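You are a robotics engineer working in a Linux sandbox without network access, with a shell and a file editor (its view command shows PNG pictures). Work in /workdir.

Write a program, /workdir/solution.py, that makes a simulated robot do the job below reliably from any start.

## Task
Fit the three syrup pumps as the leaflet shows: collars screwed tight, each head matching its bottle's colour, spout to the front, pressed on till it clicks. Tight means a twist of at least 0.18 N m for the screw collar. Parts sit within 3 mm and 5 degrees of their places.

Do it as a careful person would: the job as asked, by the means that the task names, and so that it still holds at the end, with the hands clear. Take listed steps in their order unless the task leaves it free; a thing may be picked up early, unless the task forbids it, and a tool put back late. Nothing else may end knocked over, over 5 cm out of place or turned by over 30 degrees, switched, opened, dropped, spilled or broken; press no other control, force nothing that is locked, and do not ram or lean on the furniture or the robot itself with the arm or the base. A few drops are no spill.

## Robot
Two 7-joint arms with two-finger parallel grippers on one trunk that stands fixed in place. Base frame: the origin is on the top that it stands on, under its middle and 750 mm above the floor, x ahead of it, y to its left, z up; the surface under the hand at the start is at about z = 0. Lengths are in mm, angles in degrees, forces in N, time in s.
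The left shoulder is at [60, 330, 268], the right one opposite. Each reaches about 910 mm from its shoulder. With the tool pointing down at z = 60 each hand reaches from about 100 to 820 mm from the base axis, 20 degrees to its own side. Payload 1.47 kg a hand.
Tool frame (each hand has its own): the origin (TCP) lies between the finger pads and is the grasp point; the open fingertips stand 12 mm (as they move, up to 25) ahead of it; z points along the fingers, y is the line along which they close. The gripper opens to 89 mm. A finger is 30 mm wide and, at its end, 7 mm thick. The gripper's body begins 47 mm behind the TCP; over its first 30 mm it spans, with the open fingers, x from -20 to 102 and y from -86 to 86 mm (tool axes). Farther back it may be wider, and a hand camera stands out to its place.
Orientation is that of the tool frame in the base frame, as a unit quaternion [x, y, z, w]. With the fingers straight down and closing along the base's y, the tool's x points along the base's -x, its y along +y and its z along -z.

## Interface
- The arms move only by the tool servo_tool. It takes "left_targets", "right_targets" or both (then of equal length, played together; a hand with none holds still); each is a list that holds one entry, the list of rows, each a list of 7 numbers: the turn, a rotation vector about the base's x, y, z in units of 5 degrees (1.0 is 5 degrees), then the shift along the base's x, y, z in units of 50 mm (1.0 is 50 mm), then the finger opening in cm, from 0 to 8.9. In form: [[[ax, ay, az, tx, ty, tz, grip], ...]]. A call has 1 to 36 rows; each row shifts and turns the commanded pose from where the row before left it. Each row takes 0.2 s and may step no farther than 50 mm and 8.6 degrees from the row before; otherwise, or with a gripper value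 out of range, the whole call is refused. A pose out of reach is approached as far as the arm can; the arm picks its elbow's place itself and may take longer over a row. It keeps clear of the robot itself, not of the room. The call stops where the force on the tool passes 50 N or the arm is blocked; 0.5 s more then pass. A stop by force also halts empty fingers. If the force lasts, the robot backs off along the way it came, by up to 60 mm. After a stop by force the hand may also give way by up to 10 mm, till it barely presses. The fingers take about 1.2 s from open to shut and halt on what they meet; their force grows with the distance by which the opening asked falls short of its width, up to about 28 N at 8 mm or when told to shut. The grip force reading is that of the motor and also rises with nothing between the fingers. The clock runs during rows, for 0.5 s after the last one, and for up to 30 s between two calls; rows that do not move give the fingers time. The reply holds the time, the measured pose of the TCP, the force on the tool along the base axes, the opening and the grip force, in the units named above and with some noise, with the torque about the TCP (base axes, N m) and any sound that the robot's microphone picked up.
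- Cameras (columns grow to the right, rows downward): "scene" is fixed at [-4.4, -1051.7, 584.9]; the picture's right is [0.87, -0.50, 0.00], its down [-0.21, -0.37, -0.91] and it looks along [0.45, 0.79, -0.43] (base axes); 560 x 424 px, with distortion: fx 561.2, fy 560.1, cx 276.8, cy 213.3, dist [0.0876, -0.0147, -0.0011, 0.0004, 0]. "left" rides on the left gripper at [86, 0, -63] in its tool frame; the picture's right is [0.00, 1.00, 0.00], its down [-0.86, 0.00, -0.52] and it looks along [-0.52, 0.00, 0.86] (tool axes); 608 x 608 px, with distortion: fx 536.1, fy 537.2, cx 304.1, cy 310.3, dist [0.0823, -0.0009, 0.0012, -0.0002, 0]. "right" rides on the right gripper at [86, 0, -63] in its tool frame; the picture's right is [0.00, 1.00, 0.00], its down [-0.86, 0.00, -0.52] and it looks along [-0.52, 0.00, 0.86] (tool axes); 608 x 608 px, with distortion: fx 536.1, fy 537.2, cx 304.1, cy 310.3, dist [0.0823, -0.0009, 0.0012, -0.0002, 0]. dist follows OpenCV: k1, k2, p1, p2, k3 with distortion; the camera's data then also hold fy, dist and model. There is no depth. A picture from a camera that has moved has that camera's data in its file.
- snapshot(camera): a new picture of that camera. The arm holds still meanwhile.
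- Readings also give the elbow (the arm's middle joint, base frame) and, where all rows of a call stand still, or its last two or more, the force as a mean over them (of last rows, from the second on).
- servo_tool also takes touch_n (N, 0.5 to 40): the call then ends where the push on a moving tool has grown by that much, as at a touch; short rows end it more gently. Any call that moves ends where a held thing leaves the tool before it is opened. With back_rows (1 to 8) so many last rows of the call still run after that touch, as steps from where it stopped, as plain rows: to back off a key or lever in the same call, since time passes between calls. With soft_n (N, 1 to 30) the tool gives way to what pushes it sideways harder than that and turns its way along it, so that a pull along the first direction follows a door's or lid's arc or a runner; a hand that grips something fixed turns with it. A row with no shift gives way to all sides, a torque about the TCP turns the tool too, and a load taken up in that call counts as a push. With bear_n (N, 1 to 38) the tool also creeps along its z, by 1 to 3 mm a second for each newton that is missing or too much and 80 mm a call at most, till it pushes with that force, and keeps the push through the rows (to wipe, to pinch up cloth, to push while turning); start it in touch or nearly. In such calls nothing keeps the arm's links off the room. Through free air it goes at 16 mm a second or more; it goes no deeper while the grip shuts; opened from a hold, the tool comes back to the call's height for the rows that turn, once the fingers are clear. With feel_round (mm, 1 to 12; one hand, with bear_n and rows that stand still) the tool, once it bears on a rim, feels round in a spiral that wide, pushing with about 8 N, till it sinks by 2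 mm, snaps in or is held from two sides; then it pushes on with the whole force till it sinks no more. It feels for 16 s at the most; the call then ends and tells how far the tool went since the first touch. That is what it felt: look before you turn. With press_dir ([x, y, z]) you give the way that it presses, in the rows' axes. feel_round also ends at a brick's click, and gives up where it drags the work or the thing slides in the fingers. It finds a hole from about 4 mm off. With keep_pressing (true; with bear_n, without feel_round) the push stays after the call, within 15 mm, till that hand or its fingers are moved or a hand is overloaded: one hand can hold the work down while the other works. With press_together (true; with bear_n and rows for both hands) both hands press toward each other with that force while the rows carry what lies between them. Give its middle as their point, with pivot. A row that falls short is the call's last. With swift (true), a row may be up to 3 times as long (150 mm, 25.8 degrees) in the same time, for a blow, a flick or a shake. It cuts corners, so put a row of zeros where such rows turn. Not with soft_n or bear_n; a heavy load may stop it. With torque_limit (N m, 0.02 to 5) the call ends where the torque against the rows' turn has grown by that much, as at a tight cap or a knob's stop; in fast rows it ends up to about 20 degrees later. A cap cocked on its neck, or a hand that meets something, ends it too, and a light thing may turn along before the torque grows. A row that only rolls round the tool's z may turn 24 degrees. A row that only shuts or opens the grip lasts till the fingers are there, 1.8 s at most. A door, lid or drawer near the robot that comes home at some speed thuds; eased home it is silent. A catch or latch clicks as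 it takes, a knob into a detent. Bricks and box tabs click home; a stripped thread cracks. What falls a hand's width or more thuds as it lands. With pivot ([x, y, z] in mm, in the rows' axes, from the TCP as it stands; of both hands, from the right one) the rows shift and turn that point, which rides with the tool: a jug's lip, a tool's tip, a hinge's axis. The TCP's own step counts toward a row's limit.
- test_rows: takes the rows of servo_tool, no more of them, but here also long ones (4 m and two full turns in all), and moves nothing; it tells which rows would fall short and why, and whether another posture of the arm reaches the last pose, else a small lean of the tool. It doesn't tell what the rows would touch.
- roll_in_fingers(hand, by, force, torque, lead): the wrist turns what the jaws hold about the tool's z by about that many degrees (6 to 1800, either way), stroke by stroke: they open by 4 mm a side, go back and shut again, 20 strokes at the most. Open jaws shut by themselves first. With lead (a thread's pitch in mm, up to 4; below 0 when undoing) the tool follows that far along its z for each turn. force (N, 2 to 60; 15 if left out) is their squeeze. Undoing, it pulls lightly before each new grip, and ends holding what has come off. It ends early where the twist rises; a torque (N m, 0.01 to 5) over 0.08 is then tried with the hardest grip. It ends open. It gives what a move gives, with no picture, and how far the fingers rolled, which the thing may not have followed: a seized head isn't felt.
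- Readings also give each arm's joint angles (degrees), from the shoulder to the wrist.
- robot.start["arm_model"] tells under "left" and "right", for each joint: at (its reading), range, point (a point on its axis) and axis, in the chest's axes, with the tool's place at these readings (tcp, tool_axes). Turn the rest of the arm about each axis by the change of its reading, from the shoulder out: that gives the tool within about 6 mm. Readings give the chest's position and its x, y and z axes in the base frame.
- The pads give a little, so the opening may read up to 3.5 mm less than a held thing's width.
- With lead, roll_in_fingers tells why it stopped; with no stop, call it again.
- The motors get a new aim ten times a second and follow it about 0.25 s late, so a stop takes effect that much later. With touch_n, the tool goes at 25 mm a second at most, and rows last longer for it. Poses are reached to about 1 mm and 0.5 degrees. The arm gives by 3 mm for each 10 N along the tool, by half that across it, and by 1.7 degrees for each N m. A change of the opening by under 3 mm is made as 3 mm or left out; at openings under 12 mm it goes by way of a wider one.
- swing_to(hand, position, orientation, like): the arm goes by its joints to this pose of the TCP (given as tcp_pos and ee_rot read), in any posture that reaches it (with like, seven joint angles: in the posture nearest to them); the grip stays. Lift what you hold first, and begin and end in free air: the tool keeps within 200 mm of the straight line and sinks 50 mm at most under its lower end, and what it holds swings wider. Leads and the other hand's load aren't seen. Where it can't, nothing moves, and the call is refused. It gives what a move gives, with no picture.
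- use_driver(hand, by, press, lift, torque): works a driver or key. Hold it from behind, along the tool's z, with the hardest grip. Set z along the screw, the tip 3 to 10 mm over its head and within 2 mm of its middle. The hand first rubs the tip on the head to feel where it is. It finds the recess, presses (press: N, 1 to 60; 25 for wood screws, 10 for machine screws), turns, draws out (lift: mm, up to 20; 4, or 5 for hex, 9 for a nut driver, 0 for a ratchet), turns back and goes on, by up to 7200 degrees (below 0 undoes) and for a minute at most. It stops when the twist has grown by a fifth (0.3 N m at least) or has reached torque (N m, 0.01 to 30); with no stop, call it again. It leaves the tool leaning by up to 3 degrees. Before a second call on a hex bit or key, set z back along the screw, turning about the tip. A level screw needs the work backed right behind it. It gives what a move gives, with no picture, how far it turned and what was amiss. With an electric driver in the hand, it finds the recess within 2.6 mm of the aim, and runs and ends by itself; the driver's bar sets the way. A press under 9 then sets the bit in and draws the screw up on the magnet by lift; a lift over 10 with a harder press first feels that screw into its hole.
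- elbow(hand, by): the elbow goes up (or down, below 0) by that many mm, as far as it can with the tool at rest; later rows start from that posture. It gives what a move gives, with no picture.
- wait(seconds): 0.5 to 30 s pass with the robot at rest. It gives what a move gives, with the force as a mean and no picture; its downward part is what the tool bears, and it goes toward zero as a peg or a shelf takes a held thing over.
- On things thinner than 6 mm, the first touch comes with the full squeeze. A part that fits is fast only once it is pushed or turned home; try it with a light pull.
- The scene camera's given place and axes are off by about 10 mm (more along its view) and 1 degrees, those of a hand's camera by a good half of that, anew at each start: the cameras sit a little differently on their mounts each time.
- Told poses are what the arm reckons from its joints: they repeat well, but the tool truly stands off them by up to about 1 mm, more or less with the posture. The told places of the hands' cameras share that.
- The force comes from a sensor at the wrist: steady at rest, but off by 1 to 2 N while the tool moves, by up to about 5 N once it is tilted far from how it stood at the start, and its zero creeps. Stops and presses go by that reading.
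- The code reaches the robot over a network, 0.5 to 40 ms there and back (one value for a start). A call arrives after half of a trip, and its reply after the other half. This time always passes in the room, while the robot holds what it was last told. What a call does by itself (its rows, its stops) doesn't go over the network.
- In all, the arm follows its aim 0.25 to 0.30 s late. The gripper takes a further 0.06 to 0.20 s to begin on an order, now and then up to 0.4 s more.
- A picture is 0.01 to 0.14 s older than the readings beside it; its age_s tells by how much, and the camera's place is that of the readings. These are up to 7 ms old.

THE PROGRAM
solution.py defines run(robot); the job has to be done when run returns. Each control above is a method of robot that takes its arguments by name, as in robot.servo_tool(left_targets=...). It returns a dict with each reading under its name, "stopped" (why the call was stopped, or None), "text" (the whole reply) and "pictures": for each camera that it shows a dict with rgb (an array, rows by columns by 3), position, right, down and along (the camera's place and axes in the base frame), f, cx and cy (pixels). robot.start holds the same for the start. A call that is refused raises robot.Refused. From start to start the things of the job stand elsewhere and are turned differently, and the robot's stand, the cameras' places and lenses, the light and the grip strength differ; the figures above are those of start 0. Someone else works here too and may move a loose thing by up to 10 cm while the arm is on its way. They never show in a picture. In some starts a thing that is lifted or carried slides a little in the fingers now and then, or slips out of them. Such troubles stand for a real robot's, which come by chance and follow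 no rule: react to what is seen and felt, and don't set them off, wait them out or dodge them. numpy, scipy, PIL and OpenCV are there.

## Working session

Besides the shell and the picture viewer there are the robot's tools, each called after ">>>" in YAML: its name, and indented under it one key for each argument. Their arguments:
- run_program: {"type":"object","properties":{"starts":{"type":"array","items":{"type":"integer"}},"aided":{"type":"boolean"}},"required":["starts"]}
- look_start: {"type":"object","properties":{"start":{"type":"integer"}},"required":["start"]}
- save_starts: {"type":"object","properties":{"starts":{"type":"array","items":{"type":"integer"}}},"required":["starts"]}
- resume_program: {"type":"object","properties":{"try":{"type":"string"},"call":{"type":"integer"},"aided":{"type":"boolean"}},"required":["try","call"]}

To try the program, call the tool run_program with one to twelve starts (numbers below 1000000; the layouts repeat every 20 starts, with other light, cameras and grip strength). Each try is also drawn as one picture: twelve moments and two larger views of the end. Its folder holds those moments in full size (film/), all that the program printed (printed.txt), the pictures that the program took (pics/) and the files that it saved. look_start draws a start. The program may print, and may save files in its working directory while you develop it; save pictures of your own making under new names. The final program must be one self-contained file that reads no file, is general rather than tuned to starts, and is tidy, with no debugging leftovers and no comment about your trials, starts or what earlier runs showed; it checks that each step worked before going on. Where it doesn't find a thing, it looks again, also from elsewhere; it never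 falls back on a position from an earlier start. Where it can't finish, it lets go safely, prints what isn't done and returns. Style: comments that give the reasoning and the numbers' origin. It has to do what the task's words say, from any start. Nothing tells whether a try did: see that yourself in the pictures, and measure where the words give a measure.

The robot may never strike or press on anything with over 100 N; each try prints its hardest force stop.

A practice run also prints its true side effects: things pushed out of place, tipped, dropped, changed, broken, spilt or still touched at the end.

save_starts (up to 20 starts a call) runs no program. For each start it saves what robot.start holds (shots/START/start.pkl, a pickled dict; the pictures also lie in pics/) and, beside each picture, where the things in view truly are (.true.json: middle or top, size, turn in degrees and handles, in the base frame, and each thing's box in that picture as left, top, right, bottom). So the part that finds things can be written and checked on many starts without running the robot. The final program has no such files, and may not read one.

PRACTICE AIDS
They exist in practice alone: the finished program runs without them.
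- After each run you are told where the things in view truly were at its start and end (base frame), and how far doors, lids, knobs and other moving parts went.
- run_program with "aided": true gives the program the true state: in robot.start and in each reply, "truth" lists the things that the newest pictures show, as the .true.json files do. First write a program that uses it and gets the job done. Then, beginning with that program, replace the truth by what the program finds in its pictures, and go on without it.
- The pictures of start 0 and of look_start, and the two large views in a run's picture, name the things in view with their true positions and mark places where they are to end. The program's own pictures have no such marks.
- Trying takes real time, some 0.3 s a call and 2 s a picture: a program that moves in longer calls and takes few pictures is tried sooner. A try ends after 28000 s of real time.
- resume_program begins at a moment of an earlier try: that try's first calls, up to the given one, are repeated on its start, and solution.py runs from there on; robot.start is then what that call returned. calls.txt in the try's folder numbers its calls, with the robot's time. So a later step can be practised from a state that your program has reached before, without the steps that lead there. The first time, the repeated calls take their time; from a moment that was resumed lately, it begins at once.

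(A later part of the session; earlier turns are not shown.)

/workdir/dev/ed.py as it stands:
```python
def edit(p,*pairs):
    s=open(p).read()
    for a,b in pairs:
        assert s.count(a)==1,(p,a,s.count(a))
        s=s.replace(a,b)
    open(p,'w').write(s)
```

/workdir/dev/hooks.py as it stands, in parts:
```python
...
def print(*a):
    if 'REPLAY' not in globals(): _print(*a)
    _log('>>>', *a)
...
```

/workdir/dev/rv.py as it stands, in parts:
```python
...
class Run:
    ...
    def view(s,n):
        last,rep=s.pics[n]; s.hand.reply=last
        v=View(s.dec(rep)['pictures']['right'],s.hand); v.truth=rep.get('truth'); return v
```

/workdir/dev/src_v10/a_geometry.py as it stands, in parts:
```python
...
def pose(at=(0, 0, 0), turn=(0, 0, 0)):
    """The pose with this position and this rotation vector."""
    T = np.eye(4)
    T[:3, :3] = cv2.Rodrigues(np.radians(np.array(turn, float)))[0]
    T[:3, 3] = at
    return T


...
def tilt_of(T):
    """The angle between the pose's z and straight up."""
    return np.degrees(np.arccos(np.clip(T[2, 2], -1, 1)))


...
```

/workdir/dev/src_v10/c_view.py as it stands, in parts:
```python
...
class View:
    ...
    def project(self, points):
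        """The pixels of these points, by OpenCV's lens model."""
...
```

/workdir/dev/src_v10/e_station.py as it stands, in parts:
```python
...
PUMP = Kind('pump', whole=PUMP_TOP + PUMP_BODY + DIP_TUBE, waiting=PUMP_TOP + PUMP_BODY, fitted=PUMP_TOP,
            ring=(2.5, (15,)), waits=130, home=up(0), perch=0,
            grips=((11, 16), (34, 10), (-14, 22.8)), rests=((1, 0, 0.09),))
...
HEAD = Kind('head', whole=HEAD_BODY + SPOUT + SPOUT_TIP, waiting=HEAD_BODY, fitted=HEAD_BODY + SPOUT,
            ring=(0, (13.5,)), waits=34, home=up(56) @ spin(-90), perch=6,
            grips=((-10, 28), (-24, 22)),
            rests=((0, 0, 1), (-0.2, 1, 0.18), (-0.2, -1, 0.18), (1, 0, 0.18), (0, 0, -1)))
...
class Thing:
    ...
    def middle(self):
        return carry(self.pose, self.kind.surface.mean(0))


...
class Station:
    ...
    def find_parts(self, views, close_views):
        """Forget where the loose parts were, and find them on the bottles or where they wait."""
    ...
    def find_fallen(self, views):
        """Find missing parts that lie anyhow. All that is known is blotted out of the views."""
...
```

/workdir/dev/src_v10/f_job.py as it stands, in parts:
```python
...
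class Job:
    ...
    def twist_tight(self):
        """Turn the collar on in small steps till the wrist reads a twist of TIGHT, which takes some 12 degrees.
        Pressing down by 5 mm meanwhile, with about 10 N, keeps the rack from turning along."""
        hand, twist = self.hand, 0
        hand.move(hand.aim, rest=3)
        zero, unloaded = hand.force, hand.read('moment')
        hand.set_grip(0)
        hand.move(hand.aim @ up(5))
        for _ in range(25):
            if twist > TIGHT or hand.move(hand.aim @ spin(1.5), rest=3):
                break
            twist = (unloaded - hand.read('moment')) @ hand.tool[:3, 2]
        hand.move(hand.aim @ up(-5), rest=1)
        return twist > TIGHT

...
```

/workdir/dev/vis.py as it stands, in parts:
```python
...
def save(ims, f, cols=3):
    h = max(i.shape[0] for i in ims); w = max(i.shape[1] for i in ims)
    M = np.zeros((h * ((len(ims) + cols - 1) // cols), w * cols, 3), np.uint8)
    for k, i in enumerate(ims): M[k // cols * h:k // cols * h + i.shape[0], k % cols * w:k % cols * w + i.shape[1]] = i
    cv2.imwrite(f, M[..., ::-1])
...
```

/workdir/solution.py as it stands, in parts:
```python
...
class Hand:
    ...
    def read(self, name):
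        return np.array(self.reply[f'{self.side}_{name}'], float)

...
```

>>> run_program:
  starts: [300,301,302,303,304,305,306,307]

```text
start 300: the program ran to its end; ended at 1208 s after 616 calls; force stops 0; side effects: none; picture: runs/040_start300/film.png
truly, at the start (base frame, mm): syrup rack middle [373.0, -121.0, 76.0], turned -100.0 degrees; syrup pump middle [271.0, 80.0, 92.0], turned -90.0 degrees; syrup pump middle [341.0, 80.0, 92.0], turned -90.0 degrees; syrup pump middle [411.0, 81.0, 92.0], turned -90.0 degrees; screw collar middle [246.0, -70.0, 18.0], turned -90.0 degrees; pump head middle [333.0, -392.0, 21.0], turned -50.0 degrees; screw collar middle [247.0, -150.0, 18.0], turned -90.0 degrees; pump head middle [233.0, -364.0, 21.0], turned -125.0 degrees; screw collar middle [261.0, -277.0, 18.0], turned 38.0 degrees; pump head middle [423.0, -390.0, 21.0], turned -30.0 degrees; leaflet middle [585.0, -470.0, 133.0], turned -90.0 degrees; pump holder middle [341.0, 81.0, 36.0], turned -90.0 degrees; short blue board middle [322.0, -150.0, 4.0], turned -90.0 degrees
truly, at the end (base frame, mm): syrup rack middle [374.0, -121.0, 76.0], turned -100.0 degrees; syrup pump middle [356.0, -214.0, 105.0], turned -86.0 degrees; syrup pump middle [373.0, -121.0, 105.0], turned -86.0 degrees; syrup pump middle [391.0, -28.0, 105.0], turned -86.0 degrees; screw collar middle [374.0, -121.0, 140.0], turned -107.0 degrees; pump head middle [372.0, -24.0, 186.0], turned -101.0 degrees; screw collar middle [391.0, -28.0, 140.0], turned -122.0 degrees; pump head middle [355.0, -118.0, 186.0], turned -100.0 degrees; screw collar middle [356.0, -214.0, 140.0], turned -132.0 degrees; pump head middle [338.0, -210.0, 187.0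], turned -102.0 degrees; short blue board middle [322.0, -149.0, 4.0], turned -90.0 degrees; pump holder middle [341.0, 81.0, 36.0], turned -90.0 degrees; leaflet middle [585.0, -470.0, 133.0], turned -90.0 degrees

start 301: the program ran to its end; ended at 1685 s after 831 calls; force stops 2, the hardest at 50 N; side effects: none; picture: runs/040_start301/film.png
truly, at the start (base frame, mm): syrup rack middle [420.0, -102.0, 76.0], turned 87.0 degrees; syrup pump middle [267.0, 134.0, 92.0], turned -92.0 degrees; syrup pump middle [337.0, 132.0, 92.0], turned -92.0 degrees; syrup pump middle [407.0, 130.0, 92.0], turned -92.0 degrees; screw collar middle [253.0, -15.0, 18.0], turned -1.0 degrees; pump head middle [303.0, -328.0, 21.0], turned -72.0 degrees; screw collar middle [235.0, -95.0, 18.0], turned -92.0 degrees; pump head middle [214.0, -308.0, 21.0], turned -127.0 degrees; screw collar middle [233.0, -175.0, 18.0], turned -92.0 degrees; pump head middle [403.0, -341.0, 21.0], turned -32.0 degrees; pump holder middle [337.0, 132.0, 36.0], turned -92.0 degrees; leaflet middle [585.0, -420.0, 133.0], turned -90.0 degrees; short blue board middle [310.0, -97.0, 4.0], turned -92.0 degrees
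truly, at the end (base frame, mm): syrup rack middle [421.0, -102.0, 76.0], turned 87.0 degrees; syrup pump middle [420.0, -102.0, 105.0], turned -125.0 degrees; syrup pump middle [416.0, -197.0, 105.0], turned -104.0 degrees; syrup pump middle [425.0, -7.0, 105.0], turned -138.0 degrees; screw collar middle [425.0, -7.0, 140.0], turned 48.0 degrees; pump head middle [435.0, -198.0, 186.0], turned 87.0 degrees; screw collar middle [416.0, -197.0, 140.0], turned -103.0 degrees; pump head middle [439.0, -103.0, 186.0], turned 87.0 degrees; screw collar middle [421.0, -102.0, 140.0], turned -74.0 degrees; pump head middle [444.0, -8.0, 186.0], turned 88.0 degrees; pump holder middle [337.0, 133.0, 36.0], turned -92.0 degrees; short blue board middle [310.0, -97.0, 4.0], turned -92.0 degrees
Yellow bottle: the part slipped out of the fingers.
Green bottle: the part slipped out of the fingers.
Green bottle: the part slipped out of the fingers.
Yellow bottle: the part slipped out of the fingers.
Green bottle: the collar had to be laid down elsewhere first.

start 302: the program ran to its end; ended at 1170 s after 600 calls; force stops 1, the hardest at 50 N; side effects: none; picture: runs/040_start302/film.png
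truly, at the start (base frame, mm): syrup rack middle [393.0, -13.0, 76.0], turned 76.0 degrees; syrup pump middle [271.0, 225.0, 92.0], turned -90.0 degrees; syrup pump middle [341.0, 224.0, 92.0], turned -90.0 degrees; syrup pump middle [411.0, 224.0, 92.0], turned -90.0 degrees; screw collar middle [245.0, 75.0, 18.0], turned -90.0 degrees; pump head middle [319.0, -237.0, 21.0], turned -70.0 degrees; screw collar middle [238.0, -56.0, 18.0], turned 46.0 degrees; pump head middle [229.0, -219.0, 21.0], turned -125.0 degrees; screw collar middle [233.0, -125.0, 18.0], turned -47.0 degrees; pump head middle [419.0, -247.0, 21.0], turned -30.0 degrees; pump holder middle [341.0, 224.0, 36.0], turned -90.0 degrees; short blue board middle [320.0, -5.0, 4.0], turned -90.0 degrees; leaflet middle [585.0, -320.0, 133.0], turned -90.0 degrees
truly, at the end (base frame, mm): syrup rack middle [393.0, -13.0, 76.0], turned 76.0 degrees; syrup pump middle [393.0, -13.0, 105.0], turned -91.0 degrees; syrup pump middle [415.0, 79.0, 105.0], turned -90.0 degrees; syrup pump middle [370.0, -105.0, 105.0], turned -90.0 degrees; screw collar middle [416.0, 79.0, 140.0], turned -96.0 degrees; pump head middle [388.0, -109.0, 186.0], turned 77.0 degrees; screw collar middle [393.0, -13.0, 140.0], turned 41.0 degrees; pump head middle [411.0, -18.0, 186.0], turned 75.0 degrees; screw collar middle [370.0, -105.0, 140.0], turned 9.0 degrees; pump head middle [433.0, 75.0, 186.0], turned 77.0 degrees; pump holder middle [341.0, 225.0, 36.0], turned -90.0 degrees; short blue board middle [320.0, -5.0, 4.0], turned -90.0 degrees

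start 303: the program ran to its end; ended at 1159 s after 587 calls; force stops 0; side effects: none; picture: runs/040_start303/film.png
truly, at the start (base frame, mm): syrup rack middle [376.0, -50.0, 76.0], turned -91.0 degrees; syrup pump middle [265.0, 182.0, 92.0], turned -91.0 degrees; syrup pump middle [335.0, 181.0, 92.0], turned -91.0 degrees; syrup pump middle [405.0, 180.0, 92.0], turned -91.0 degrees; screw collar middle [237.0, 33.0, 18.0], turned -91.0 degrees; pump head middle [307.0, -280.0, 21.0], turned -71.0 degrees; screw collar middle [236.0, -47.0, 18.0], turned -91.0 degrees; pump head middle [217.0, -261.0, 21.0], turned -126.0 degrees; screw collar middle [236.0, -110.0, 18.0], turned -112.0 degrees; pump head middle [407.0, -292.0, 21.0], turned -31.0 degrees; pump holder middle [335.0, 181.0, 36.0], turned -91.0 degrees; short blue board middle [311.0, -49.0, 4.0], turned -91.0 degrees; leaflet middle [585.0, -370.0, 133.0], turned -90.0 degrees
truly, at the end (base frame, mm): syrup rack middle [376.0, -49.0, 76.0], turned -91.0 degrees; syrup pump middle [376.0, -49.0, 105.0], turned -92.0 degrees; syrup pump middle [378.0, 46.0, 105.0], turned -92.0 degrees; syrup pump middle [374.0, -145.0, 105.0], turned -93.0 degrees; screw collar middle [374.0, -144.0, 140.0], turned -97.0 degrees; pump head middle [359.0, 46.0, 186.0], turned -91.0 degrees; screw collar middle [376.0, -49.0, 140.0], turned -100.0 degrees; pump head middle [357.0, -49.0, 186.0], turned -91.0 degrees; screw collar middle [378.0, 46.0, 140.0], turned -60.0 degrees; pump head middle [355.0, -144.0, 186.0], turned -91.0 degrees; short blue board middle [311.0, -48.0, 4.0], turned -91.0 degrees; leaflet middle [585.0, -370.0, 133.0], turned -90.0 degrees; pump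 holder middle [335.0, 181.0, 36.0], turned -91.0 degrees

start 304: the program ran to its end; ended at 1166 s after 612 calls; force stops 0; side effects: none; picture: runs/040_start304/film.png
truly, at the start (base frame, mm): syrup rack middle [427.0, -139.0, 74.0], turned -177.0 degrees; syrup pump middle [314.0, 95.0, 92.0], turned -87.0 degrees; syrup pump middle [384.0, 99.0, 92.0], turned -87.0 degrees; screw collar middle [208.0, -68.0, 18.0], turned 33.0 degrees; pump head middle [320.0, -367.0, 21.0], turned -67.0 degrees; screw collar middle [232.0, -140.0, 18.0], turned -87.0 degrees; pump head middle [230.0, -355.0, 21.0], turned -122.0 degrees; screw collar middle [234.0, -202.0, 18.0], turned -87.0 degrees; pump head middle [417.0, -369.0, 21.0], turned 56.0 degrees; leaflet middle [585.0, -470.0, 133.0], turned -90.0 degrees; pump holder middle [314.0, 95.0, 36.0], turned -87.0 degrees; short blue board middle [307.0, -136.0, 4.0], turned -87.0 degrees
truly, at the end (base frame, mm): syrup rack middle [429.0, -138.0, 74.0], turned -177.0 degrees; syrup pump middle [334.0, -143.0, 105.0], turned -84.0 degrees; syrup pump middle [524.0, -133.0, 102.0], turned -84.0 degrees; syrup pump middle [429.0, -139.0, 103.0], turned -84.0 degrees; screw collar middle [524.0, -133.0, 137.0], turned 61.0 degrees; pump head middle [524.0, -114.0, 183.0], turned -178.0 degrees; screw collar middle [430.0, -138.0, 138.0], turned -89.0 degrees; pump head middle [429.0, -120.0, 184.0], turned -177.0 degrees; screw collar middle [335.0, -144.0, 139.0], turned -59.0 degrees; pump head middle [334.0, -124.0, 185.0], turned -177.0 degrees; short blue board middle [307.0, -136.0, 4.0], turned -87.0 degrees; pump holder middle [315.0, 95.0, 36.0], turned -87.0 degrees

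start 305: the program ran to its end; ended at 1196 s after 605 calls; force stops 1, the hardest at 50 N; side effects: none; picture: runs/040_start305/film.png
truly, at the start (base frame, mm): syrup rack middle [365.0, -95.0, 76.0], turned -88.0 degrees; syrup pump middle [244.0, 132.0, 92.0], turned -88.0 degrees; syrup pump middle [314.0, 134.0, 92.0], turned -88.0 degrees; syrup pump middle [384.0, 135.0, 92.0], turned -88.0 degrees; screw collar middle [223.0, -19.0, 18.0], turned -88.0 degrees; pump head middle [324.0, -325.0, 21.0], turned 171.0 degrees; screw collar middle [225.0, -99.0, 18.0], turned -88.0 degrees; pump head middle [253.0, -356.0, 21.0], turned 2.0 degrees; screw collar middle [227.0, -179.0, 18.0], turned -88.0 degrees; pump head middle [425.0, -325.0, 21.0], turned 162.0 degrees; leaflet middle [574.0, -441.0, 133.0], turned -89.0 degrees; pump holder middle [314.0, 134.0, 36.0], turned -88.0 degrees; short blue board middle [300.0, -97.0, 4.0], turned -88.0 degrees
truly, at the end (base frame, mm): syrup rack middle [365.0, -95.0, 76.0], turned -89.0 degrees; syrup pump middle [363.0, 0.0, 105.0], turned -89.0 degrees; syrup pump middle [364.0, -95.0, 105.0], turned -87.0 degrees; syrup pump middle [367.0, -190.0, 105.0], turned -87.0 degrees; screw collar middle [365.0, -95.0, 140.0], turned -93.0 degrees; pump head middle [344.0, -1.0, 186.0], turned -89.0 degrees; screw collar middle [363.0, 0.0, 140.0], turned -110.0 degrees; pump head middle [346.0, -96.0, 186.0], turned -88.0 degrees; screw collar middle [367.0, -190.0, 140.0], turned -47.0 degrees; pump head middle [348.0, -190.0, 185.0], turned -89.0 degrees; short blue board middle [300.0, -97.0, 4.0], turned -89.0 degrees; leaflet middle [574.0, -441.0, 133.0], turned -89.0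 degrees; pump holder middle [314.0, 134.0, 36.0], turned -88.0 degrees

start 306: the program ran to its end; ended at 1229 s after 632 calls; force stops 0; side effects: none; picture: runs/040_start306/film.png
truly, at the start (base frame, mm): syrup rack middle [378.0, -7.0, 76.0], turned -90.0 degrees; syrup pump middle [261.0, 222.0, 92.0], turned -90.0 degrees; syrup pump middle [331.0, 223.0, 92.0], turned -90.0 degrees; syrup pump middle [401.0, 223.0, 92.0], turned -90.0 degrees; screw collar middle [237.0, 72.0, 18.0], turned -90.0 degrees; pump head middle [337.0, -229.0, 21.0], turned 31.0 degrees; screw collar middle [220.0, -32.0, 18.0], turned -136.0 degrees; pump head middle [225.0, -222.0, 21.0], turned -125.0 degrees; screw collar middle [230.0, -155.0, 18.0], turned -15.0 degrees; pump head middle [415.0, -248.0, 21.0], turned -30.0 degrees; short blue board middle [313.0, -8.0, 4.0], turned -90.0 degrees; pump holder middle [331.0, 223.0, 36.0], turned -90.0 degrees; leaflet middle [585.0, -320.0, 133.0], turned -90.0 degrees
truly, at the end (base frame, mm): syrup rack middle [378.0, -7.0, 76.0], turned -90.0 degrees; syrup pump middle [379.0, -102.0, 105.0], turned -90.0 degrees; syrup pump middle [377.0, -7.0, 105.0], turned -91.0 degrees; syrup pump middle [378.0, 87.0, 105.0], turned -89.0 degrees; screw collar middle [379.0, -102.0, 140.0], turned -94.0 degrees; pump head middle [359.0, 88.0, 186.0], turned -92.0 degrees; screw collar middle [377.0, 88.0, 140.0], turned -145.0 degrees; pump head middle [359.0, -7.0, 185.0], turned -90.0 degrees; screw collar middle [378.0, -7.0, 140.0], turned -51.0 degrees; pump head middle [360.0, -103.0, 186.0], turned -90.0 degrees; short blue board middle [313.0, -7.0, 4.0], turned -90.0 degrees; leaflet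 middle [585.0, -320.0, 133.0], turned -90.0 degrees; pump holder middle [331.0, 223.0, 36.0], turned -90.0 degrees

start 307: the program ran to its end; ended at 1249 s after 627 calls; force stops 1, the hardest at 50 N; side effects: none; picture: runs/040_start307/film.png
truly, at the start (base frame, mm): syrup rack middle [386.0, -132.0, 76.0], turned 81.0 degrees; syrup pump middle [335.0, 130.0, 92.0], turned -90.0 degrees; syrup pump middle [405.0, 130.0, 92.0], turned -90.0 degrees; screw collar middle [240.0, -20.0, 18.0], turned -90.0 degrees; pump head middle [337.0, -332.0, 21.0], turned 159.0 degrees; screw collar middle [227.0, -118.0, 18.0], turned -139.0 degrees; pump head middle [226.0, -314.0, 21.0], turned -125.0 degrees; screw collar middle [248.0, -217.0, 18.0], turned -49.0 degrees; pump head middle [416.0, -341.0, 21.0], turned -30.0 degrees; leaflet middle [585.0, -420.0, 133.0], turned -90.0 degrees; pump holder middle [335.0, 130.0, 36.0], turned -90.0 degrees
truly, at the end (base frame, mm): syrup rack middle [386.0, -132.0, 76.0], turned 81.0 degrees; syrup pump middle [401.0, -37.0, 105.0], turned -86.0 degrees; syrup pump middle [387.0, -131.0, 105.0], turned -83.0 degrees; syrup pump middle [371.0, -225.0, 105.0], turned -99.0 degrees; screw collar middle [371.0, -225.0, 140.0], turned -116.0 degrees; pump head middle [389.0, -228.0, 186.0], turned 81.0 degrees; screw collar middle [386.0, -132.0, 140.0], turned -158.0 degrees; pump head middle [406.0, -134.0, 186.0], turned 81.0 degrees; screw collar middle [402.0, -38.0, 140.0], turned -58.0 degrees; pump head middle [420.0, -40.0, 186.0], turned 83.0 degrees; short blue board middle [315.0, -100.0, 4.0], turned -90.0 degrees; pump holder middle [335.0, 130.0, 36.0], turned -90.0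 degrees
Yellow bottle: the part slipped out of the fingers.
```

View /workdir/runs/040_start301/film.png

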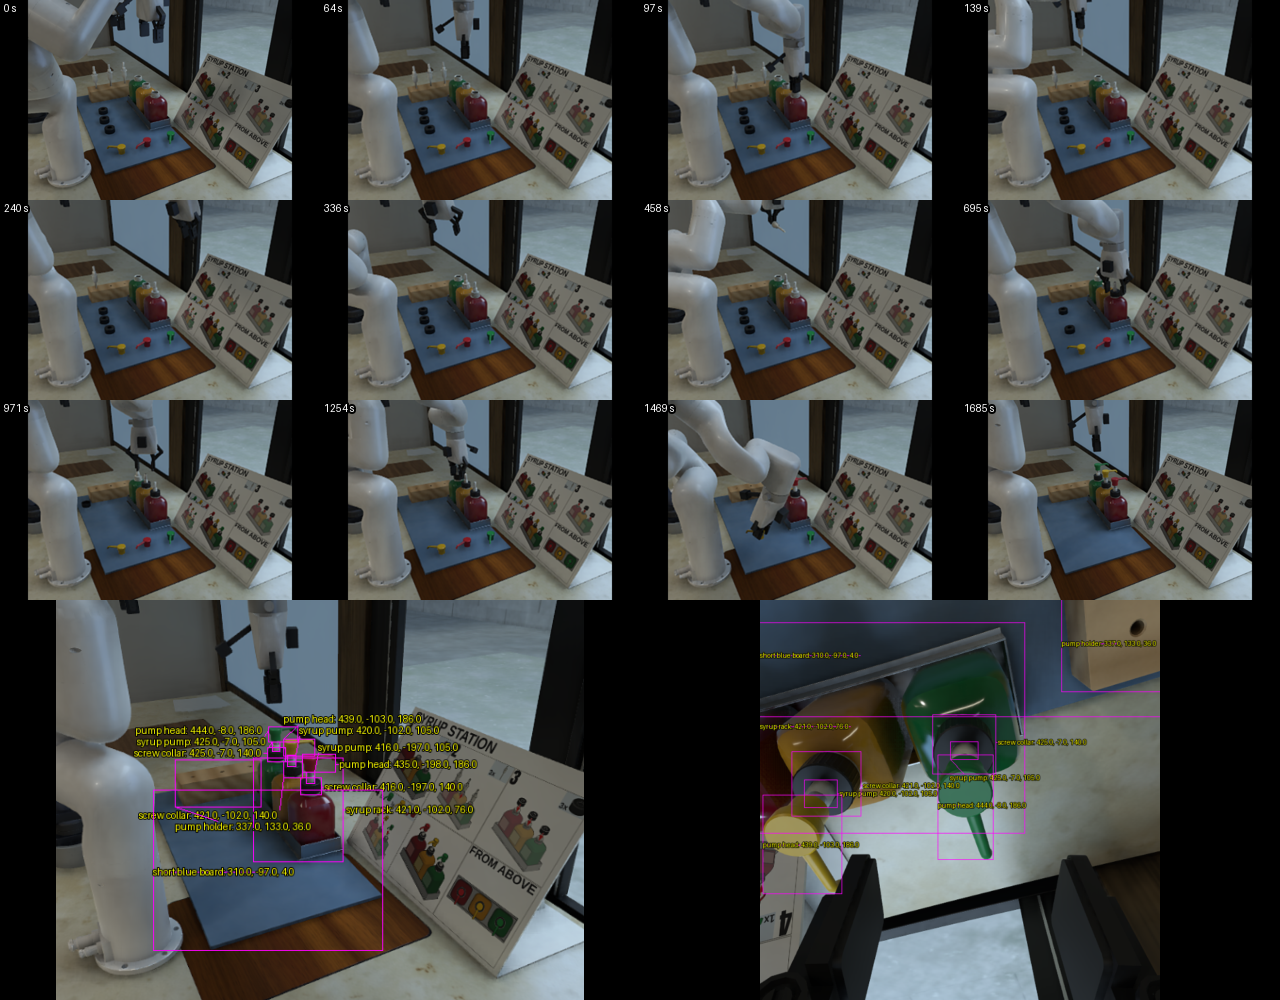

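```bash
cd /workdir; ls runs/040_start301 runs/040_start301/film; ls runs/040_start301/pics | tail -4
```

```text
runs/040_start301:
calls.txt
film
film.png
pics
printed.txt
solution.py

runs/040_start301/film:
00_0s.png
01_64s.png
02_97s.png
03_139s.png
04_240s.png
05_336s.png
06_458s.png
07_695s.png
08_971s.png
09_1254s.png
10_1469s.png
11_1685s.png
883_right.json
883_right.png
886_right.json
886_right.png
```

```bash
cd /workdir && cat > dev/ends.py <<'E'
import sys,glob
from PIL import Image,ImageDraw
ims=[]
for d in sorted(sum((glob.glob(f'/workdir/runs/{p}_start*') for p in sys.argv[1:]),[])):
    im=Image.open(sorted(glob.glob(d+'/film/*.png'))[-1]).convert('RGB'); k=im.width/560
    im=im.crop([int(k*v) for v in (100,90,380,340)]).resize((448,400),Image.LANCZOS).point(lambda v:min(255,int(v*1.35)))
    ImageDraw.Draw(im).text((4,4),d.split('/')[-1],fill=(255,255,0)); ims.append(im)
M=Image.new('RGB',(448*4,400*((len(ims)+3)//4)))
for i,im in enumerate(ims): M.paste(im,(i%4*448,i//4*400))
M.save('/workdir/dev/m.png')
E
python3 dev/ends.py 040
```

```text
(no output)
```

View /workdir/dev/m.png

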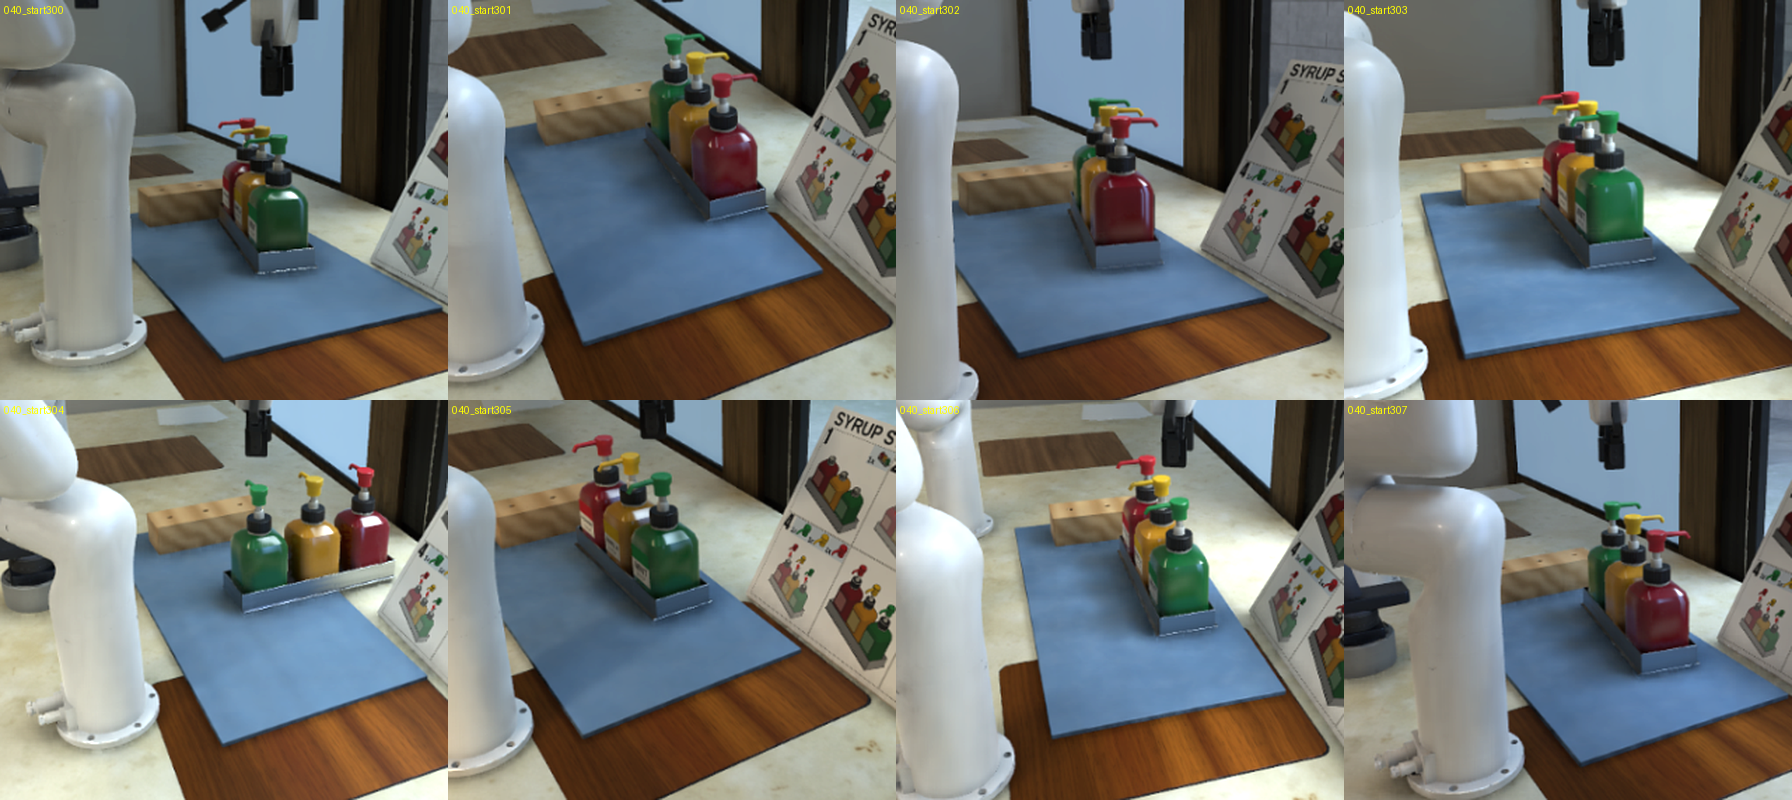

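>>> run_program:
  starts: [308,309,310,311,312,313,314,315]

```text
start 308: the program ran to its end; ended at 1152 s after 582 calls; force stops 0; side effects: none; picture: runs/041_start308/film.png
truly, at the start (base frame, mm): syrup rack middle [380.0, -100.0, 76.0], turned -90.0 degrees; syrup pump middle [265.0, 130.0, 92.0], turned -90.0 degrees; syrup pump middle [335.0, 130.0, 92.0], turned -90.0 degrees; syrup pump middle [405.0, 130.0, 92.0], turned -90.0 degrees; screw collar middle [240.0, -20.0, 18.0], turned -90.0 degrees; pump head middle [315.0, -331.0, 21.0], turned -70.0 degrees; screw collar middle [240.0, -100.0, 18.0], turned -90.0 degrees; pump head middle [226.0, -314.0, 21.0], turned -125.0 degrees; screw collar middle [259.0, -182.0, 18.0], turned 175.0 degrees; pump head middle [412.0, -336.0, 21.0], turned 146.0 degrees; pump holder middle [335.0, 130.0, 36.0], turned -90.0 degrees; short blue board middle [315.0, -100.0, 4.0], turned -90.0 degrees; leaflet middle [585.0, -420.0, 133.0], turned -90.0 degrees
truly, at the end (base frame, mm): syrup rack middle [380.0, -100.0, 76.0], turned -90.0 degrees; syrup pump middle [381.0, -195.0, 105.0], turned -84.0 degrees; syrup pump middle [380.0, -100.0, 105.0], turned -90.0 degrees; syrup pump middle [380.0, -5.0, 105.0], turned -91.0 degrees; screw collar middle [381.0, -5.0, 140.0], turned -105.0 degrees; pump head middle [361.0, -5.0, 186.0], turned -90.0 degrees; screw collar middle [380.0, -100.0, 140.0], turned -103.0 degrees; pump head middle [361.0, -100.0, 186.0], turned -90.0 degrees; screw collar middle [380.0, -195.0, 140.0], turned 166.0 degrees; pump head middle [362.0, -195.0, 186.0], turned -90.0 degrees; short blue board middle [315.0, -100.0, 4.0], turned -90.0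 degrees; leaflet middle [585.0, -420.0, 133.0], turned -90.0 degrees; pump holder middle [335.0, 130.0, 36.0], turned -90.0 degrees

start 309: the program ran to its end; ended at 1180 s after 609 calls; force stops 1, the hardest at 50 N; side effects: none; picture: runs/041_start309/film.png
truly, at the start (base frame, mm): syrup rack middle [429.0, -32.0, 74.0], turned -168.0 degrees; syrup pump middle [260.0, 127.0, 92.0], turned -92.0 degrees; syrup pump middle [330.0, 125.0, 92.0], turned -92.0 degrees; syrup pump middle [400.0, 123.0, 92.0], turned -92.0 degrees; screw collar middle [231.0, -22.0, 18.0], turned -92.0 degrees; pump head middle [297.0, -335.0, 21.0], turned -72.0 degrees; screw collar middle [228.0, -102.0, 18.0], turned -92.0 degrees; pump head middle [208.0, -315.0, 21.0], turned -127.0 degrees; screw collar middle [226.0, -182.0, 18.0], turned -92.0 degrees; pump head middle [397.0, -348.0, 21.0], turned -32.0 degrees; pump holder middle [330.0, 125.0, 36.0], turned -92.0 degrees; short blue board middle [303.0, -104.0, 4.0], turned -92.0 degrees
truly, at the end (base frame, mm): syrup rack middle [431.0, -32.0, 74.0], turned -168.0 degrees; syrup pump middle [338.0, -51.0, 105.0], turned -95.0 degrees; syrup pump middle [524.0, -12.0, 102.0], turned -95.0 degrees; syrup pump middle [431.0, -32.0, 103.0], turned -95.0 degrees; screw collar middle [339.0, -51.0, 139.0], turned -101.0 degrees; pump head middle [521.0, 6.0, 183.0], turned -168.0 degrees; screw collar middle [525.0, -12.0, 136.0], turned -103.0 degrees; pump head middle [428.0, -13.0, 184.0], turned -168.0 degrees; screw collar middle [432.0, -32.0, 138.0], turned -41.0 degrees; pump head middle [335.0, -33.0, 186.0], turned -167.0 degrees; short blue board middle [303.0, -104.0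, 4.0], turned -92.0 degrees; pump holder middle [330.0, 126.0, 36.0], turned -92.0 degrees

start 310: the program ran to its end; ended at 1220 s after 625 calls; force stops 1, the hardest at 50 N; side effects: none; picture: runs/041_start310/film.png
truly, at the start (base frame, mm): syrup rack middle [361.0, -102.0, 76.0], turned -92.0 degrees; syrup pump middle [252.0, 131.0, 92.0], turned -92.0 degrees; syrup pump middle [322.0, 129.0, 92.0], turned -92.0 degrees; syrup pump middle [392.0, 127.0, 92.0], turned -92.0 degrees; screw collar middle [223.0, -18.0, 18.0], turned -92.0 degrees; pump head middle [289.0, -331.0, 21.0], turned -72.0 degrees; screw collar middle [221.0, -98.0, 18.0], turned -92.0 degrees; pump head middle [200.0, -311.0, 21.0], turned -127.0 degrees; screw collar middle [218.0, -178.0, 18.0], turned -92.0 degrees; pump head middle [389.0, -344.0, 21.0], turned -32.0 degrees; pump holder middle [322.0, 129.0, 36.0], turned -92.0 degrees; short blue board middle [296.0, -100.0, 4.0], turned -92.0 degrees; leaflet middle [582.0, -431.0, 133.0], turned -90.0 degrees
truly, at the end (base frame, mm): syrup rack middle [361.0, -101.0, 76.0], turned -92.0 degrees; syrup pump middle [363.0, -6.0, 105.0], turned -94.0 degrees; syrup pump middle [359.0, -195.0, 105.0], turned -101.0 degrees; syrup pump middle [361.0, -100.0, 105.0], turned -94.0 degrees; screw collar middle [361.0, -101.0, 140.0], turned -100.0 degrees; pump head middle [344.0, -6.0, 186.0], turned -92.0 degrees; screw collar middle [364.0, -6.0, 140.0], turned -100.0 degrees; pump head middle [342.0, -99.0, 186.0], turned -93.0 degrees; screw collar middle [358.0, -196.0, 140.0], turned -54.0 degrees; pump head middle [340.0, -195.0, 186.0], turned -91.0 degrees; short blue board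 middle [296.0, -99.0, 4.0], turned -92.0 degrees; leaflet middle [582.0, -431.0, 133.0], turned -90.0 degrees; pump holder middle [323.0, 130.0, 36.0], turned -92.0 degrees

start 311: the program ran to its end; ended at 1265 s after 642 calls; force stops 0; side effects: none; picture: runs/041_start311/film.png
truly, at the start (base frame, mm): syrup rack middle [439.0, -66.0, 74.0], turned -167.0 degrees; syrup pump middle [249.0, 130.0, 92.0], turned -90.0 degrees; syrup pump middle [319.0, 130.0, 92.0], turned -90.0 degrees; syrup pump middle [389.0, 130.0, 92.0], turned -90.0 degrees; screw collar middle [224.0, -20.0, 18.0], turned -90.0 degrees; pump head middle [299.0, -331.0, 21.0], turned -70.0 degrees; screw collar middle [224.0, -100.0, 18.0], turned -90.0 degrees; pump head middle [209.0, -314.0, 21.0], turned -125.0 degrees; screw collar middle [223.0, -180.0, 18.0], turned -90.0 degrees; pump head middle [399.0, -342.0, 21.0], turned -30.0 degrees; pump holder middle [319.0, 130.0, 36.0], turned -90.0 degrees; short blue board middle [299.0, -100.0, 4.0], turned -90.0 degrees; leaflet middle [578.0, -420.0, 133.0], turned -90.0 degrees
truly, at the end (base frame, mm): syrup rack middle [442.0, -66.0, 74.0], turned -166.0 degrees; syrup pump middle [350.0, -88.0, 105.0], turned -92.0 degrees; syrup pump middle [535.0, -43.0, 101.0], turned -92.0 degrees; syrup pump middle [443.0, -66.0, 103.0], turned -92.0 degrees; screw collar middle [443.0, -66.0, 138.0], turned -83.0 degrees; pump head middle [533.0, -25.0, 182.0], turned -168.0 degrees; screw collar middle [535.0, -44.0, 136.0], turned -97.0 degrees; pump head middle [439.0, -48.0, 184.0], turned -166.0 degrees; screw collar middle [351.0, -88.0, 139.0], turned -42.0 degrees; pump head middle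 [347.0, -70.0, 185.0], turned -166.0 degrees; short blue board middle [299.0, -100.0, 4.0], turned -90.0 degrees; pump holder middle [319.0, 130.0, 36.0], turned -90.0 degrees; leaflet middle [578.0, -420.0, 133.0], turned -90.0 degrees
Red bottle: the head is not as it was seen.

start 312: the program ran to its end; ended at 1214 s after 620 calls; force stops 0; side effects: none; picture: runs/041_start312/film.png
truly, at the start (base frame, mm): syrup rack middle [437.0, -24.0, 74.0], turned 157.0 degrees; syrup pump middle [265.0, 130.0, 92.0], turned -90.0 degrees; syrup pump middle [335.0, 130.0, 92.0], turned -90.0 degrees; syrup pump middle [405.0, 130.0, 92.0], turned -90.0 degrees; screw collar middle [240.0, -20.0, 18.0], turned -90.0 degrees; pump head middle [315.0, -331.0, 21.0], turned -70.0 degrees; screw collar middle [240.0, -100.0, 18.0], turned -90.0 degrees; pump head middle [232.0, -296.0, 21.0], turned -120.0 degrees; screw collar middle [255.0, -217.0, 18.0], turned 67.0 degrees; pump head middle [415.0, -341.0, 21.0], turned -30.0 degrees; pump holder middle [335.0, 130.0, 36.0], turned -90.0 degrees; short blue board middle [315.0, -100.0, 4.0], turned -90.0 degrees; leaflet middle [585.0, -420.0, 133.0], turned -90.0 degrees
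truly, at the end (base frame, mm): syrup rack middle [438.0, -24.0, 74.0], turned 157.0 degrees; syrup pump middle [352.0, 15.0, 105.0], turned -84.0 degrees; syrup pump middle [440.0, -24.0, 103.0], turned -84.0 degrees; syrup pump middle [526.0, -61.0, 102.0], turned -84.0 degrees; screw collar middle [439.0, -24.0, 138.0], turned -120.0 degrees; pump head middle [535.0, -44.0, 183.0], turned 156.0 degrees; screw collar middle [527.0, -61.0, 137.0], turned -90.0 degrees; pump head middle [448.0, -6.0, 184.0], turned 158.0 degrees; screw collar middle [352.0, 14.0, 139.0], turned 119.0 degrees; pump head middle [360.0, 32.0, 185.0], turned 156.0 degrees; pump holder middle [335.0, 130.0, 36.0], turned -90.0 degrees; short blue board middle [315.0, -100.0, 4.0], turned -90.0 degrees

start 313: the program ran to its end; ended at 1219 s after 612 calls; force stops 0; side effects: none; picture: runs/041_start313/film.png
truly, at the start (base frame, mm): syrup rack middle [359.0, -103.0, 76.0], turned -90.0 degrees; syrup pump middle [244.0, 127.0, 92.0], turned -90.0 degrees; syrup pump middle [314.0, 127.0, 92.0], turned -90.0 degrees; syrup pump middle [384.0, 127.0, 92.0], turned -90.0 degrees; screw collar middle [219.0, -23.0, 18.0], turned -90.0 degrees; pump head middle [306.0, -342.0, 21.0], turned -147.0 degrees; screw collar middle [219.0, -103.0, 18.0], turned -90.0 degrees; pump head middle [205.0, -374.0, 21.0], turned 9.0 degrees; screw collar middle [219.0, -183.0, 18.0], turned -90.0 degrees; pump head middle [395.0, -345.0, 21.0], turned -30.0 degrees; pump holder middle [314.0, 127.0, 36.0], turned -90.0 degrees; short blue board middle [294.0, -103.0, 4.0], turned -90.0 degrees; leaflet middle [587.0, -397.0, 133.0], turned -91.0 degrees
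truly, at the end (base frame, mm): syrup rack middle [359.0, -103.0, 76.0], turned -90.0 degrees; syrup pump middle [360.0, -102.0, 105.0], turned -91.0 degrees; syrup pump middle [359.0, -7.0, 105.0], turned -90.0 degrees; syrup pump middle [359.0, -197.0, 105.0], turned -90.0 degrees; screw collar middle [359.0, -103.0, 140.0], turned -95.0 degrees; pump head middle [341.0, -7.0, 186.0], turned -90.0 degrees; screw collar middle [359.0, -8.0, 140.0], turned -97.0 degrees; pump head middle [341.0, -102.0, 186.0], turned -90.0 degrees; screw collar middle [359.0, -198.0, 140.0], turned -25.0 degrees; pump head middle [340.0, -198.0, 186.0], turned -89.0 degrees; short blue board middle [294.0, -103.0, 4.0], turned -90.0 degrees; leaflet middle [587.0, -397.0, 133.0], turned -91.0 degrees; pump holder middle [314.0, 127.0, 36.0], turned -90.0 degrees
Red bottle: the head is not as it was seen.

start 314: the program ran to its end; ended at 1219 s after 621 calls; force stops 1, the hardest at 50 N; side effects: none; picture: runs/041_start314/film.png
truly, at the start (base frame, mm): syrup rack middle [370.0, -121.0, 76.0], turned 99.0 degrees; syrup pump middle [335.0, 130.0, 92.0], turned -90.0 degrees; syrup pump middle [405.0, 130.0, 92.0], turned -90.0 degrees; screw collar middle [240.0, -20.0, 18.0], turned -90.0 degrees; pump head middle [329.0, -340.0, 21.0], turned 119.0 degrees; screw collar middle [248.0, -148.0, 18.0], turned 157.0 degrees; pump head middle [226.0, -314.0, 21.0], turned -125.0 degrees; screw collar middle [228.0, -227.0, 18.0], turned 140.0 degrees; pump head middle [416.0, -341.0, 21.0], turned -30.0 degrees; leaflet middle [582.0, -421.0, 133.0], turned -89.0 degrees; pump holder middle [335.0, 130.0, 36.0], turned -90.0 degrees;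 short blue board middle [315.0, -100.0, 4.0], turned -90.0 degrees
truly, at the end (base frame, mm): syrup rack middle [370.0, -121.0, 76.0], turned 99.0 degrees; syrup pump middle [355.0, -27.0, 105.0], turned -97.0 degrees; syrup pump middle [386.0, -214.0, 105.0], turned -96.0 degrees; syrup pump middle [370.0, -121.0, 105.0], turned -95.0 degrees; screw collar middle [370.0, -121.0, 140.0], turned -117.0 degrees; pump head middle [404.0, -211.0, 186.0], turned 99.0 degrees; screw collar middle [385.0, -215.0, 140.0], turned 127.0 degrees; pump head middle [388.0, -118.0, 186.0], turned 100.0 degrees; screw collar middle [355.0, -27.0, 140.0], turned 126.0 degrees; pump head middle [373.0, -24.0, 186.0], turned 99.0 degrees; short blue board middle [315.0, -100.0, 4.0], turned -90.0 degrees; pump holder middle [335.0, 130.0, 36.0], turned -90.0 degrees

start 315: the program ran to its end; ended at 1262 s after 664 calls; force stops 0; side effects: none; picture: runs/041_start315/film.png
truly, at the start (base frame, mm): syrup rack middle [438.0, -6.0, 74.0], turned -41.0 degrees; syrup pump middle [317.0, 181.0, 92.0], turned -91.0 degrees; syrup pump middle [387.0, 180.0, 92.0], turned -91.0 degrees; screw collar middle [219.0, 34.0, 18.0], turned -91.0 degrees; pump head middle [289.0, -290.0, 21.0], turned -4.0 degrees; screw collar middle [217.0, -46.0, 18.0], turned -91.0 degrees; pump head middle [222.0, -283.0, 21.0], turned -143.0 degrees; screw collar middle [221.0, -190.0, 18.0], turned 18.0 degrees; pump head middle [401.0, -315.0, 21.0], turned 15.0 degrees; pump holder middle [317.0, 181.0, 36.0], turned -91.0 degrees; leaflet middle [576.0, -388.0, 133.0], turned -92.0 degrees; short blue board middle [292.0, -48.0, 4.0], turned -91.0 degrees
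truly, at the end (base frame, mm): syrup rack middle [440.0, -5.0, 74.0], turned -42.0 degrees; syrup pump middle [511.0, -69.0, 101.0], turned -90.0 degrees; syrup pump middle [440.0, -6.0, 103.0], turned -88.0 degrees; syrup pump middle [370.0, 58.0, 105.0], turned -88.0 degrees; screw collar middle [441.0, -5.0, 138.0], turned -97.0 degrees; pump head middle [360.0, 44.0, 186.0], turned -41.0 degrees; screw collar middle [371.0, 58.0, 140.0], turned -93.0 degrees; pump head middle [430.0, -20.0, 184.0], turned -43.0 degrees; screw collar middle [512.0, -69.0, 136.0], turned 103.0 degrees; pump head middle [500.0, -83.0, 182.0], turned -41.0 degrees; short blue board middle [292.0, -48.0, 4.0], turned -91.0 degrees; leaflet middle [576.0, -388.0, 133.0], turned -92.0 degrees; pump holder middle [317.0, 181.0, 36.0], turned -91.0 degrees
```

```bash
cd /workdir && python3 dev/ends.py 041 && python3 - <<'E'
import ast,re,collections
src=open('/workdir/solution.py').read(); tree=ast.parse(src)
names=collections.Counter(n.id for n in ast.walk(tree) if isinstance(n,ast.Name) and isinstance(n.ctx,ast.Load))
attrs=collections.Counter(n.attr for n in ast.walk(tree) if isinstance(n,ast.Attribute) and isinstance(n.ctx,ast.Load))
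for n in ast.walk(tree):
    if isinstance(n,(ast.FunctionDef,ast.ClassDef)) and not names[n.name] and not attrs[n.name] and not n.name.startswith('__'): print('unused',n.name)
    if isinstance(n,ast.FunctionDef):
        used={x.id for x in ast.walk(n) if isinstance(x,ast.Name) and isinstance(x.ctx,ast.Load)}
        for a in n.args.args:
            if a.arg not in used and a.arg!='self': print('unused arg',n.name,a.arg)
        for x in ast.walk(n):
            if isinstance(x,ast.Name) and isinstance(x.ctx,ast.Store) and x.id not in used and x.id!='_': print('unused var',n.name,x.id)
for n in tree.body:
    if isinstance(n,ast.Assign):
        for t in n.targets:
            if isinstance(t,ast.Name) and not names[t.id]: print('unused const',t.id)
    if isinstance(n,(ast.Import,ast.ImportFrom)):
        for a in n.names:
            if not names[(a.asname or a.name)]: print('unused import',a.name)
for l in src.split('\n'):
    if re.search(r'trial|start \d|earlier run|practice|debug|TODO|TEST|layout',l): print('?',l)
print(len(src.split('\n')), src[-300:])
E
```

```text
unused run
unused var twist_tight zero
1549     try:
        job.work()
    except (Trouble, robot.Refused) as trouble:
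        print(f'Stopped: {trouble}.')
    for colour, count in zip(COLOURS, job.station.fitted):
        if count < 3:
            print(f'Not done on the {colour} bottle: {", ".join(kind.name for kind in KINDS[count:])}.')
```

View /workdir/dev/m.png

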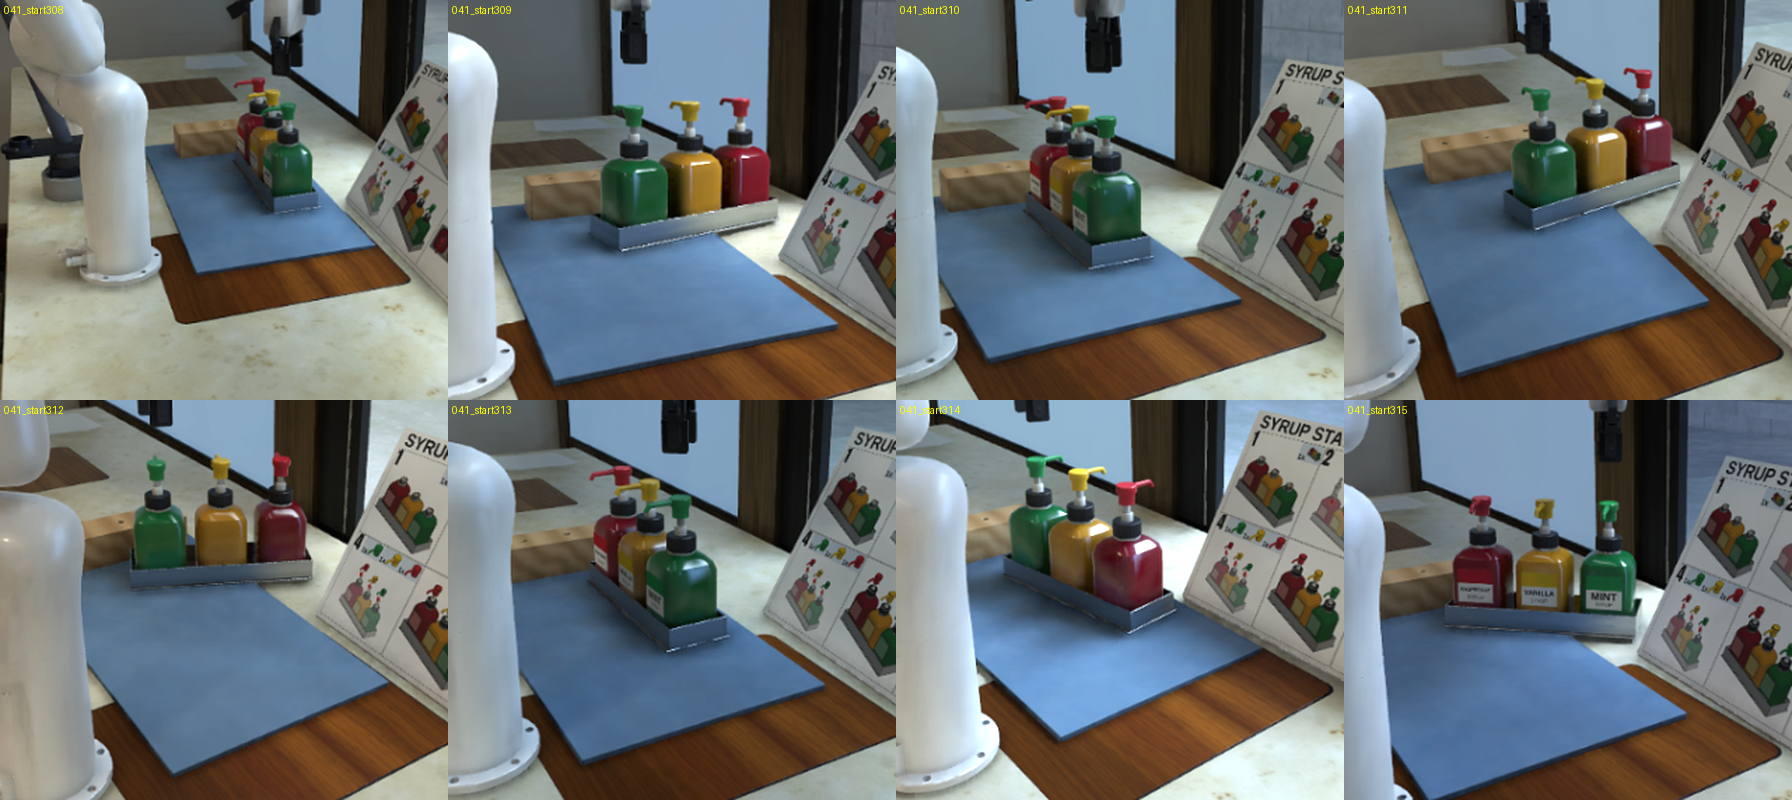

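```bash
cd /workdir/dev && python3 - <<'E'
from ed import edit
edit('src/f_job.py',("        zero, unloaded = hand.force, hand.read('moment')\n","        unloaded = hand.read('moment')\n"))
E
export OMP_NUM_THREADS=1 OPENBLAS_NUM_THREADS=1; awk '/\[ 945.3.*>>>/,/\[1013.0.*SURVEY/' ../runs/037_start224/log.txt | grep -o "pic [0-9]*" | tr '\n' ' '; cat > t41.py <<'E'
exec(open('/workdir/dev/rv.py').read())
WORK_AREA=((60,760),(-680,460))
R=Run('037_start224'); S=R.job.station; S.rack=pose([427.94,-138.59,141.38],[-1.48,-0.07,-176.99]); S.fitted=[2,2,1]; S.touched=True
S.places[PUMP]=[(245,91),(314,95),(384,98)]
L=R.text.split('\n'); k=[i for i,l in enumerate(L) if 'SURVEY' in l and l.startswith('[1013.0')][0]
j=max(i for i in range(k) if '>>>' in L[i]); ns=[int(m) for l in L[j:k] for m in re.findall(r'pic (\d+)',l)]
vs=[R.view(n) for n in ns]; at=np.array([705,-137,13])
S.find_parts(vs,vs[4:7]); S.loose=[t for t in S.loose if t.kind is HEAD]
S.find_fallen(vs); print([(t.kind.name,t.middle.round(),round(tilt_of(t.pose)),round(t.support,2)) for t in S.loose])
ims=[]
for v in vs:
    c=v.project(at).astype(int)
    if not (0<c[0]<608 and 0<c[1]<608): continue
    im=(v.rgb*1.3).clip(0,255)*(0.5+0.5*v.clear[...,None]); im=np.pad(im,((100,100),(100,100),(0,0)))
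    ims.append(cv2.resize(im[c[1]:c[1]+200,c[0]:c[0]+200],(400,400)))
while len(ims)%4: ims.append(ims[0]*0)
cv2.imwrite('m.png',np.uint8(np.vstack([np.hstack(ims[i:i+4]) for i in range(0,len(ims),4)])[...,::-1]))
E
python3 t41.py
```

```text
pic 90 pic 91 pic 92 pic 93 pic 94 pic 95 pic 96 pic 97 pic 98 pic 99 pic 100 pic 101 pic 102 [('head', array([ 230., -355.,   26.]), 0, 0.82), ('head', array([ 320., -366.,   25.]), 0, 0.81), ('head', array([ 417., -368.,   25.]), 0, 0.81), ('collar', array([194.,  94.,  28.]), 84, 0.65)]
```

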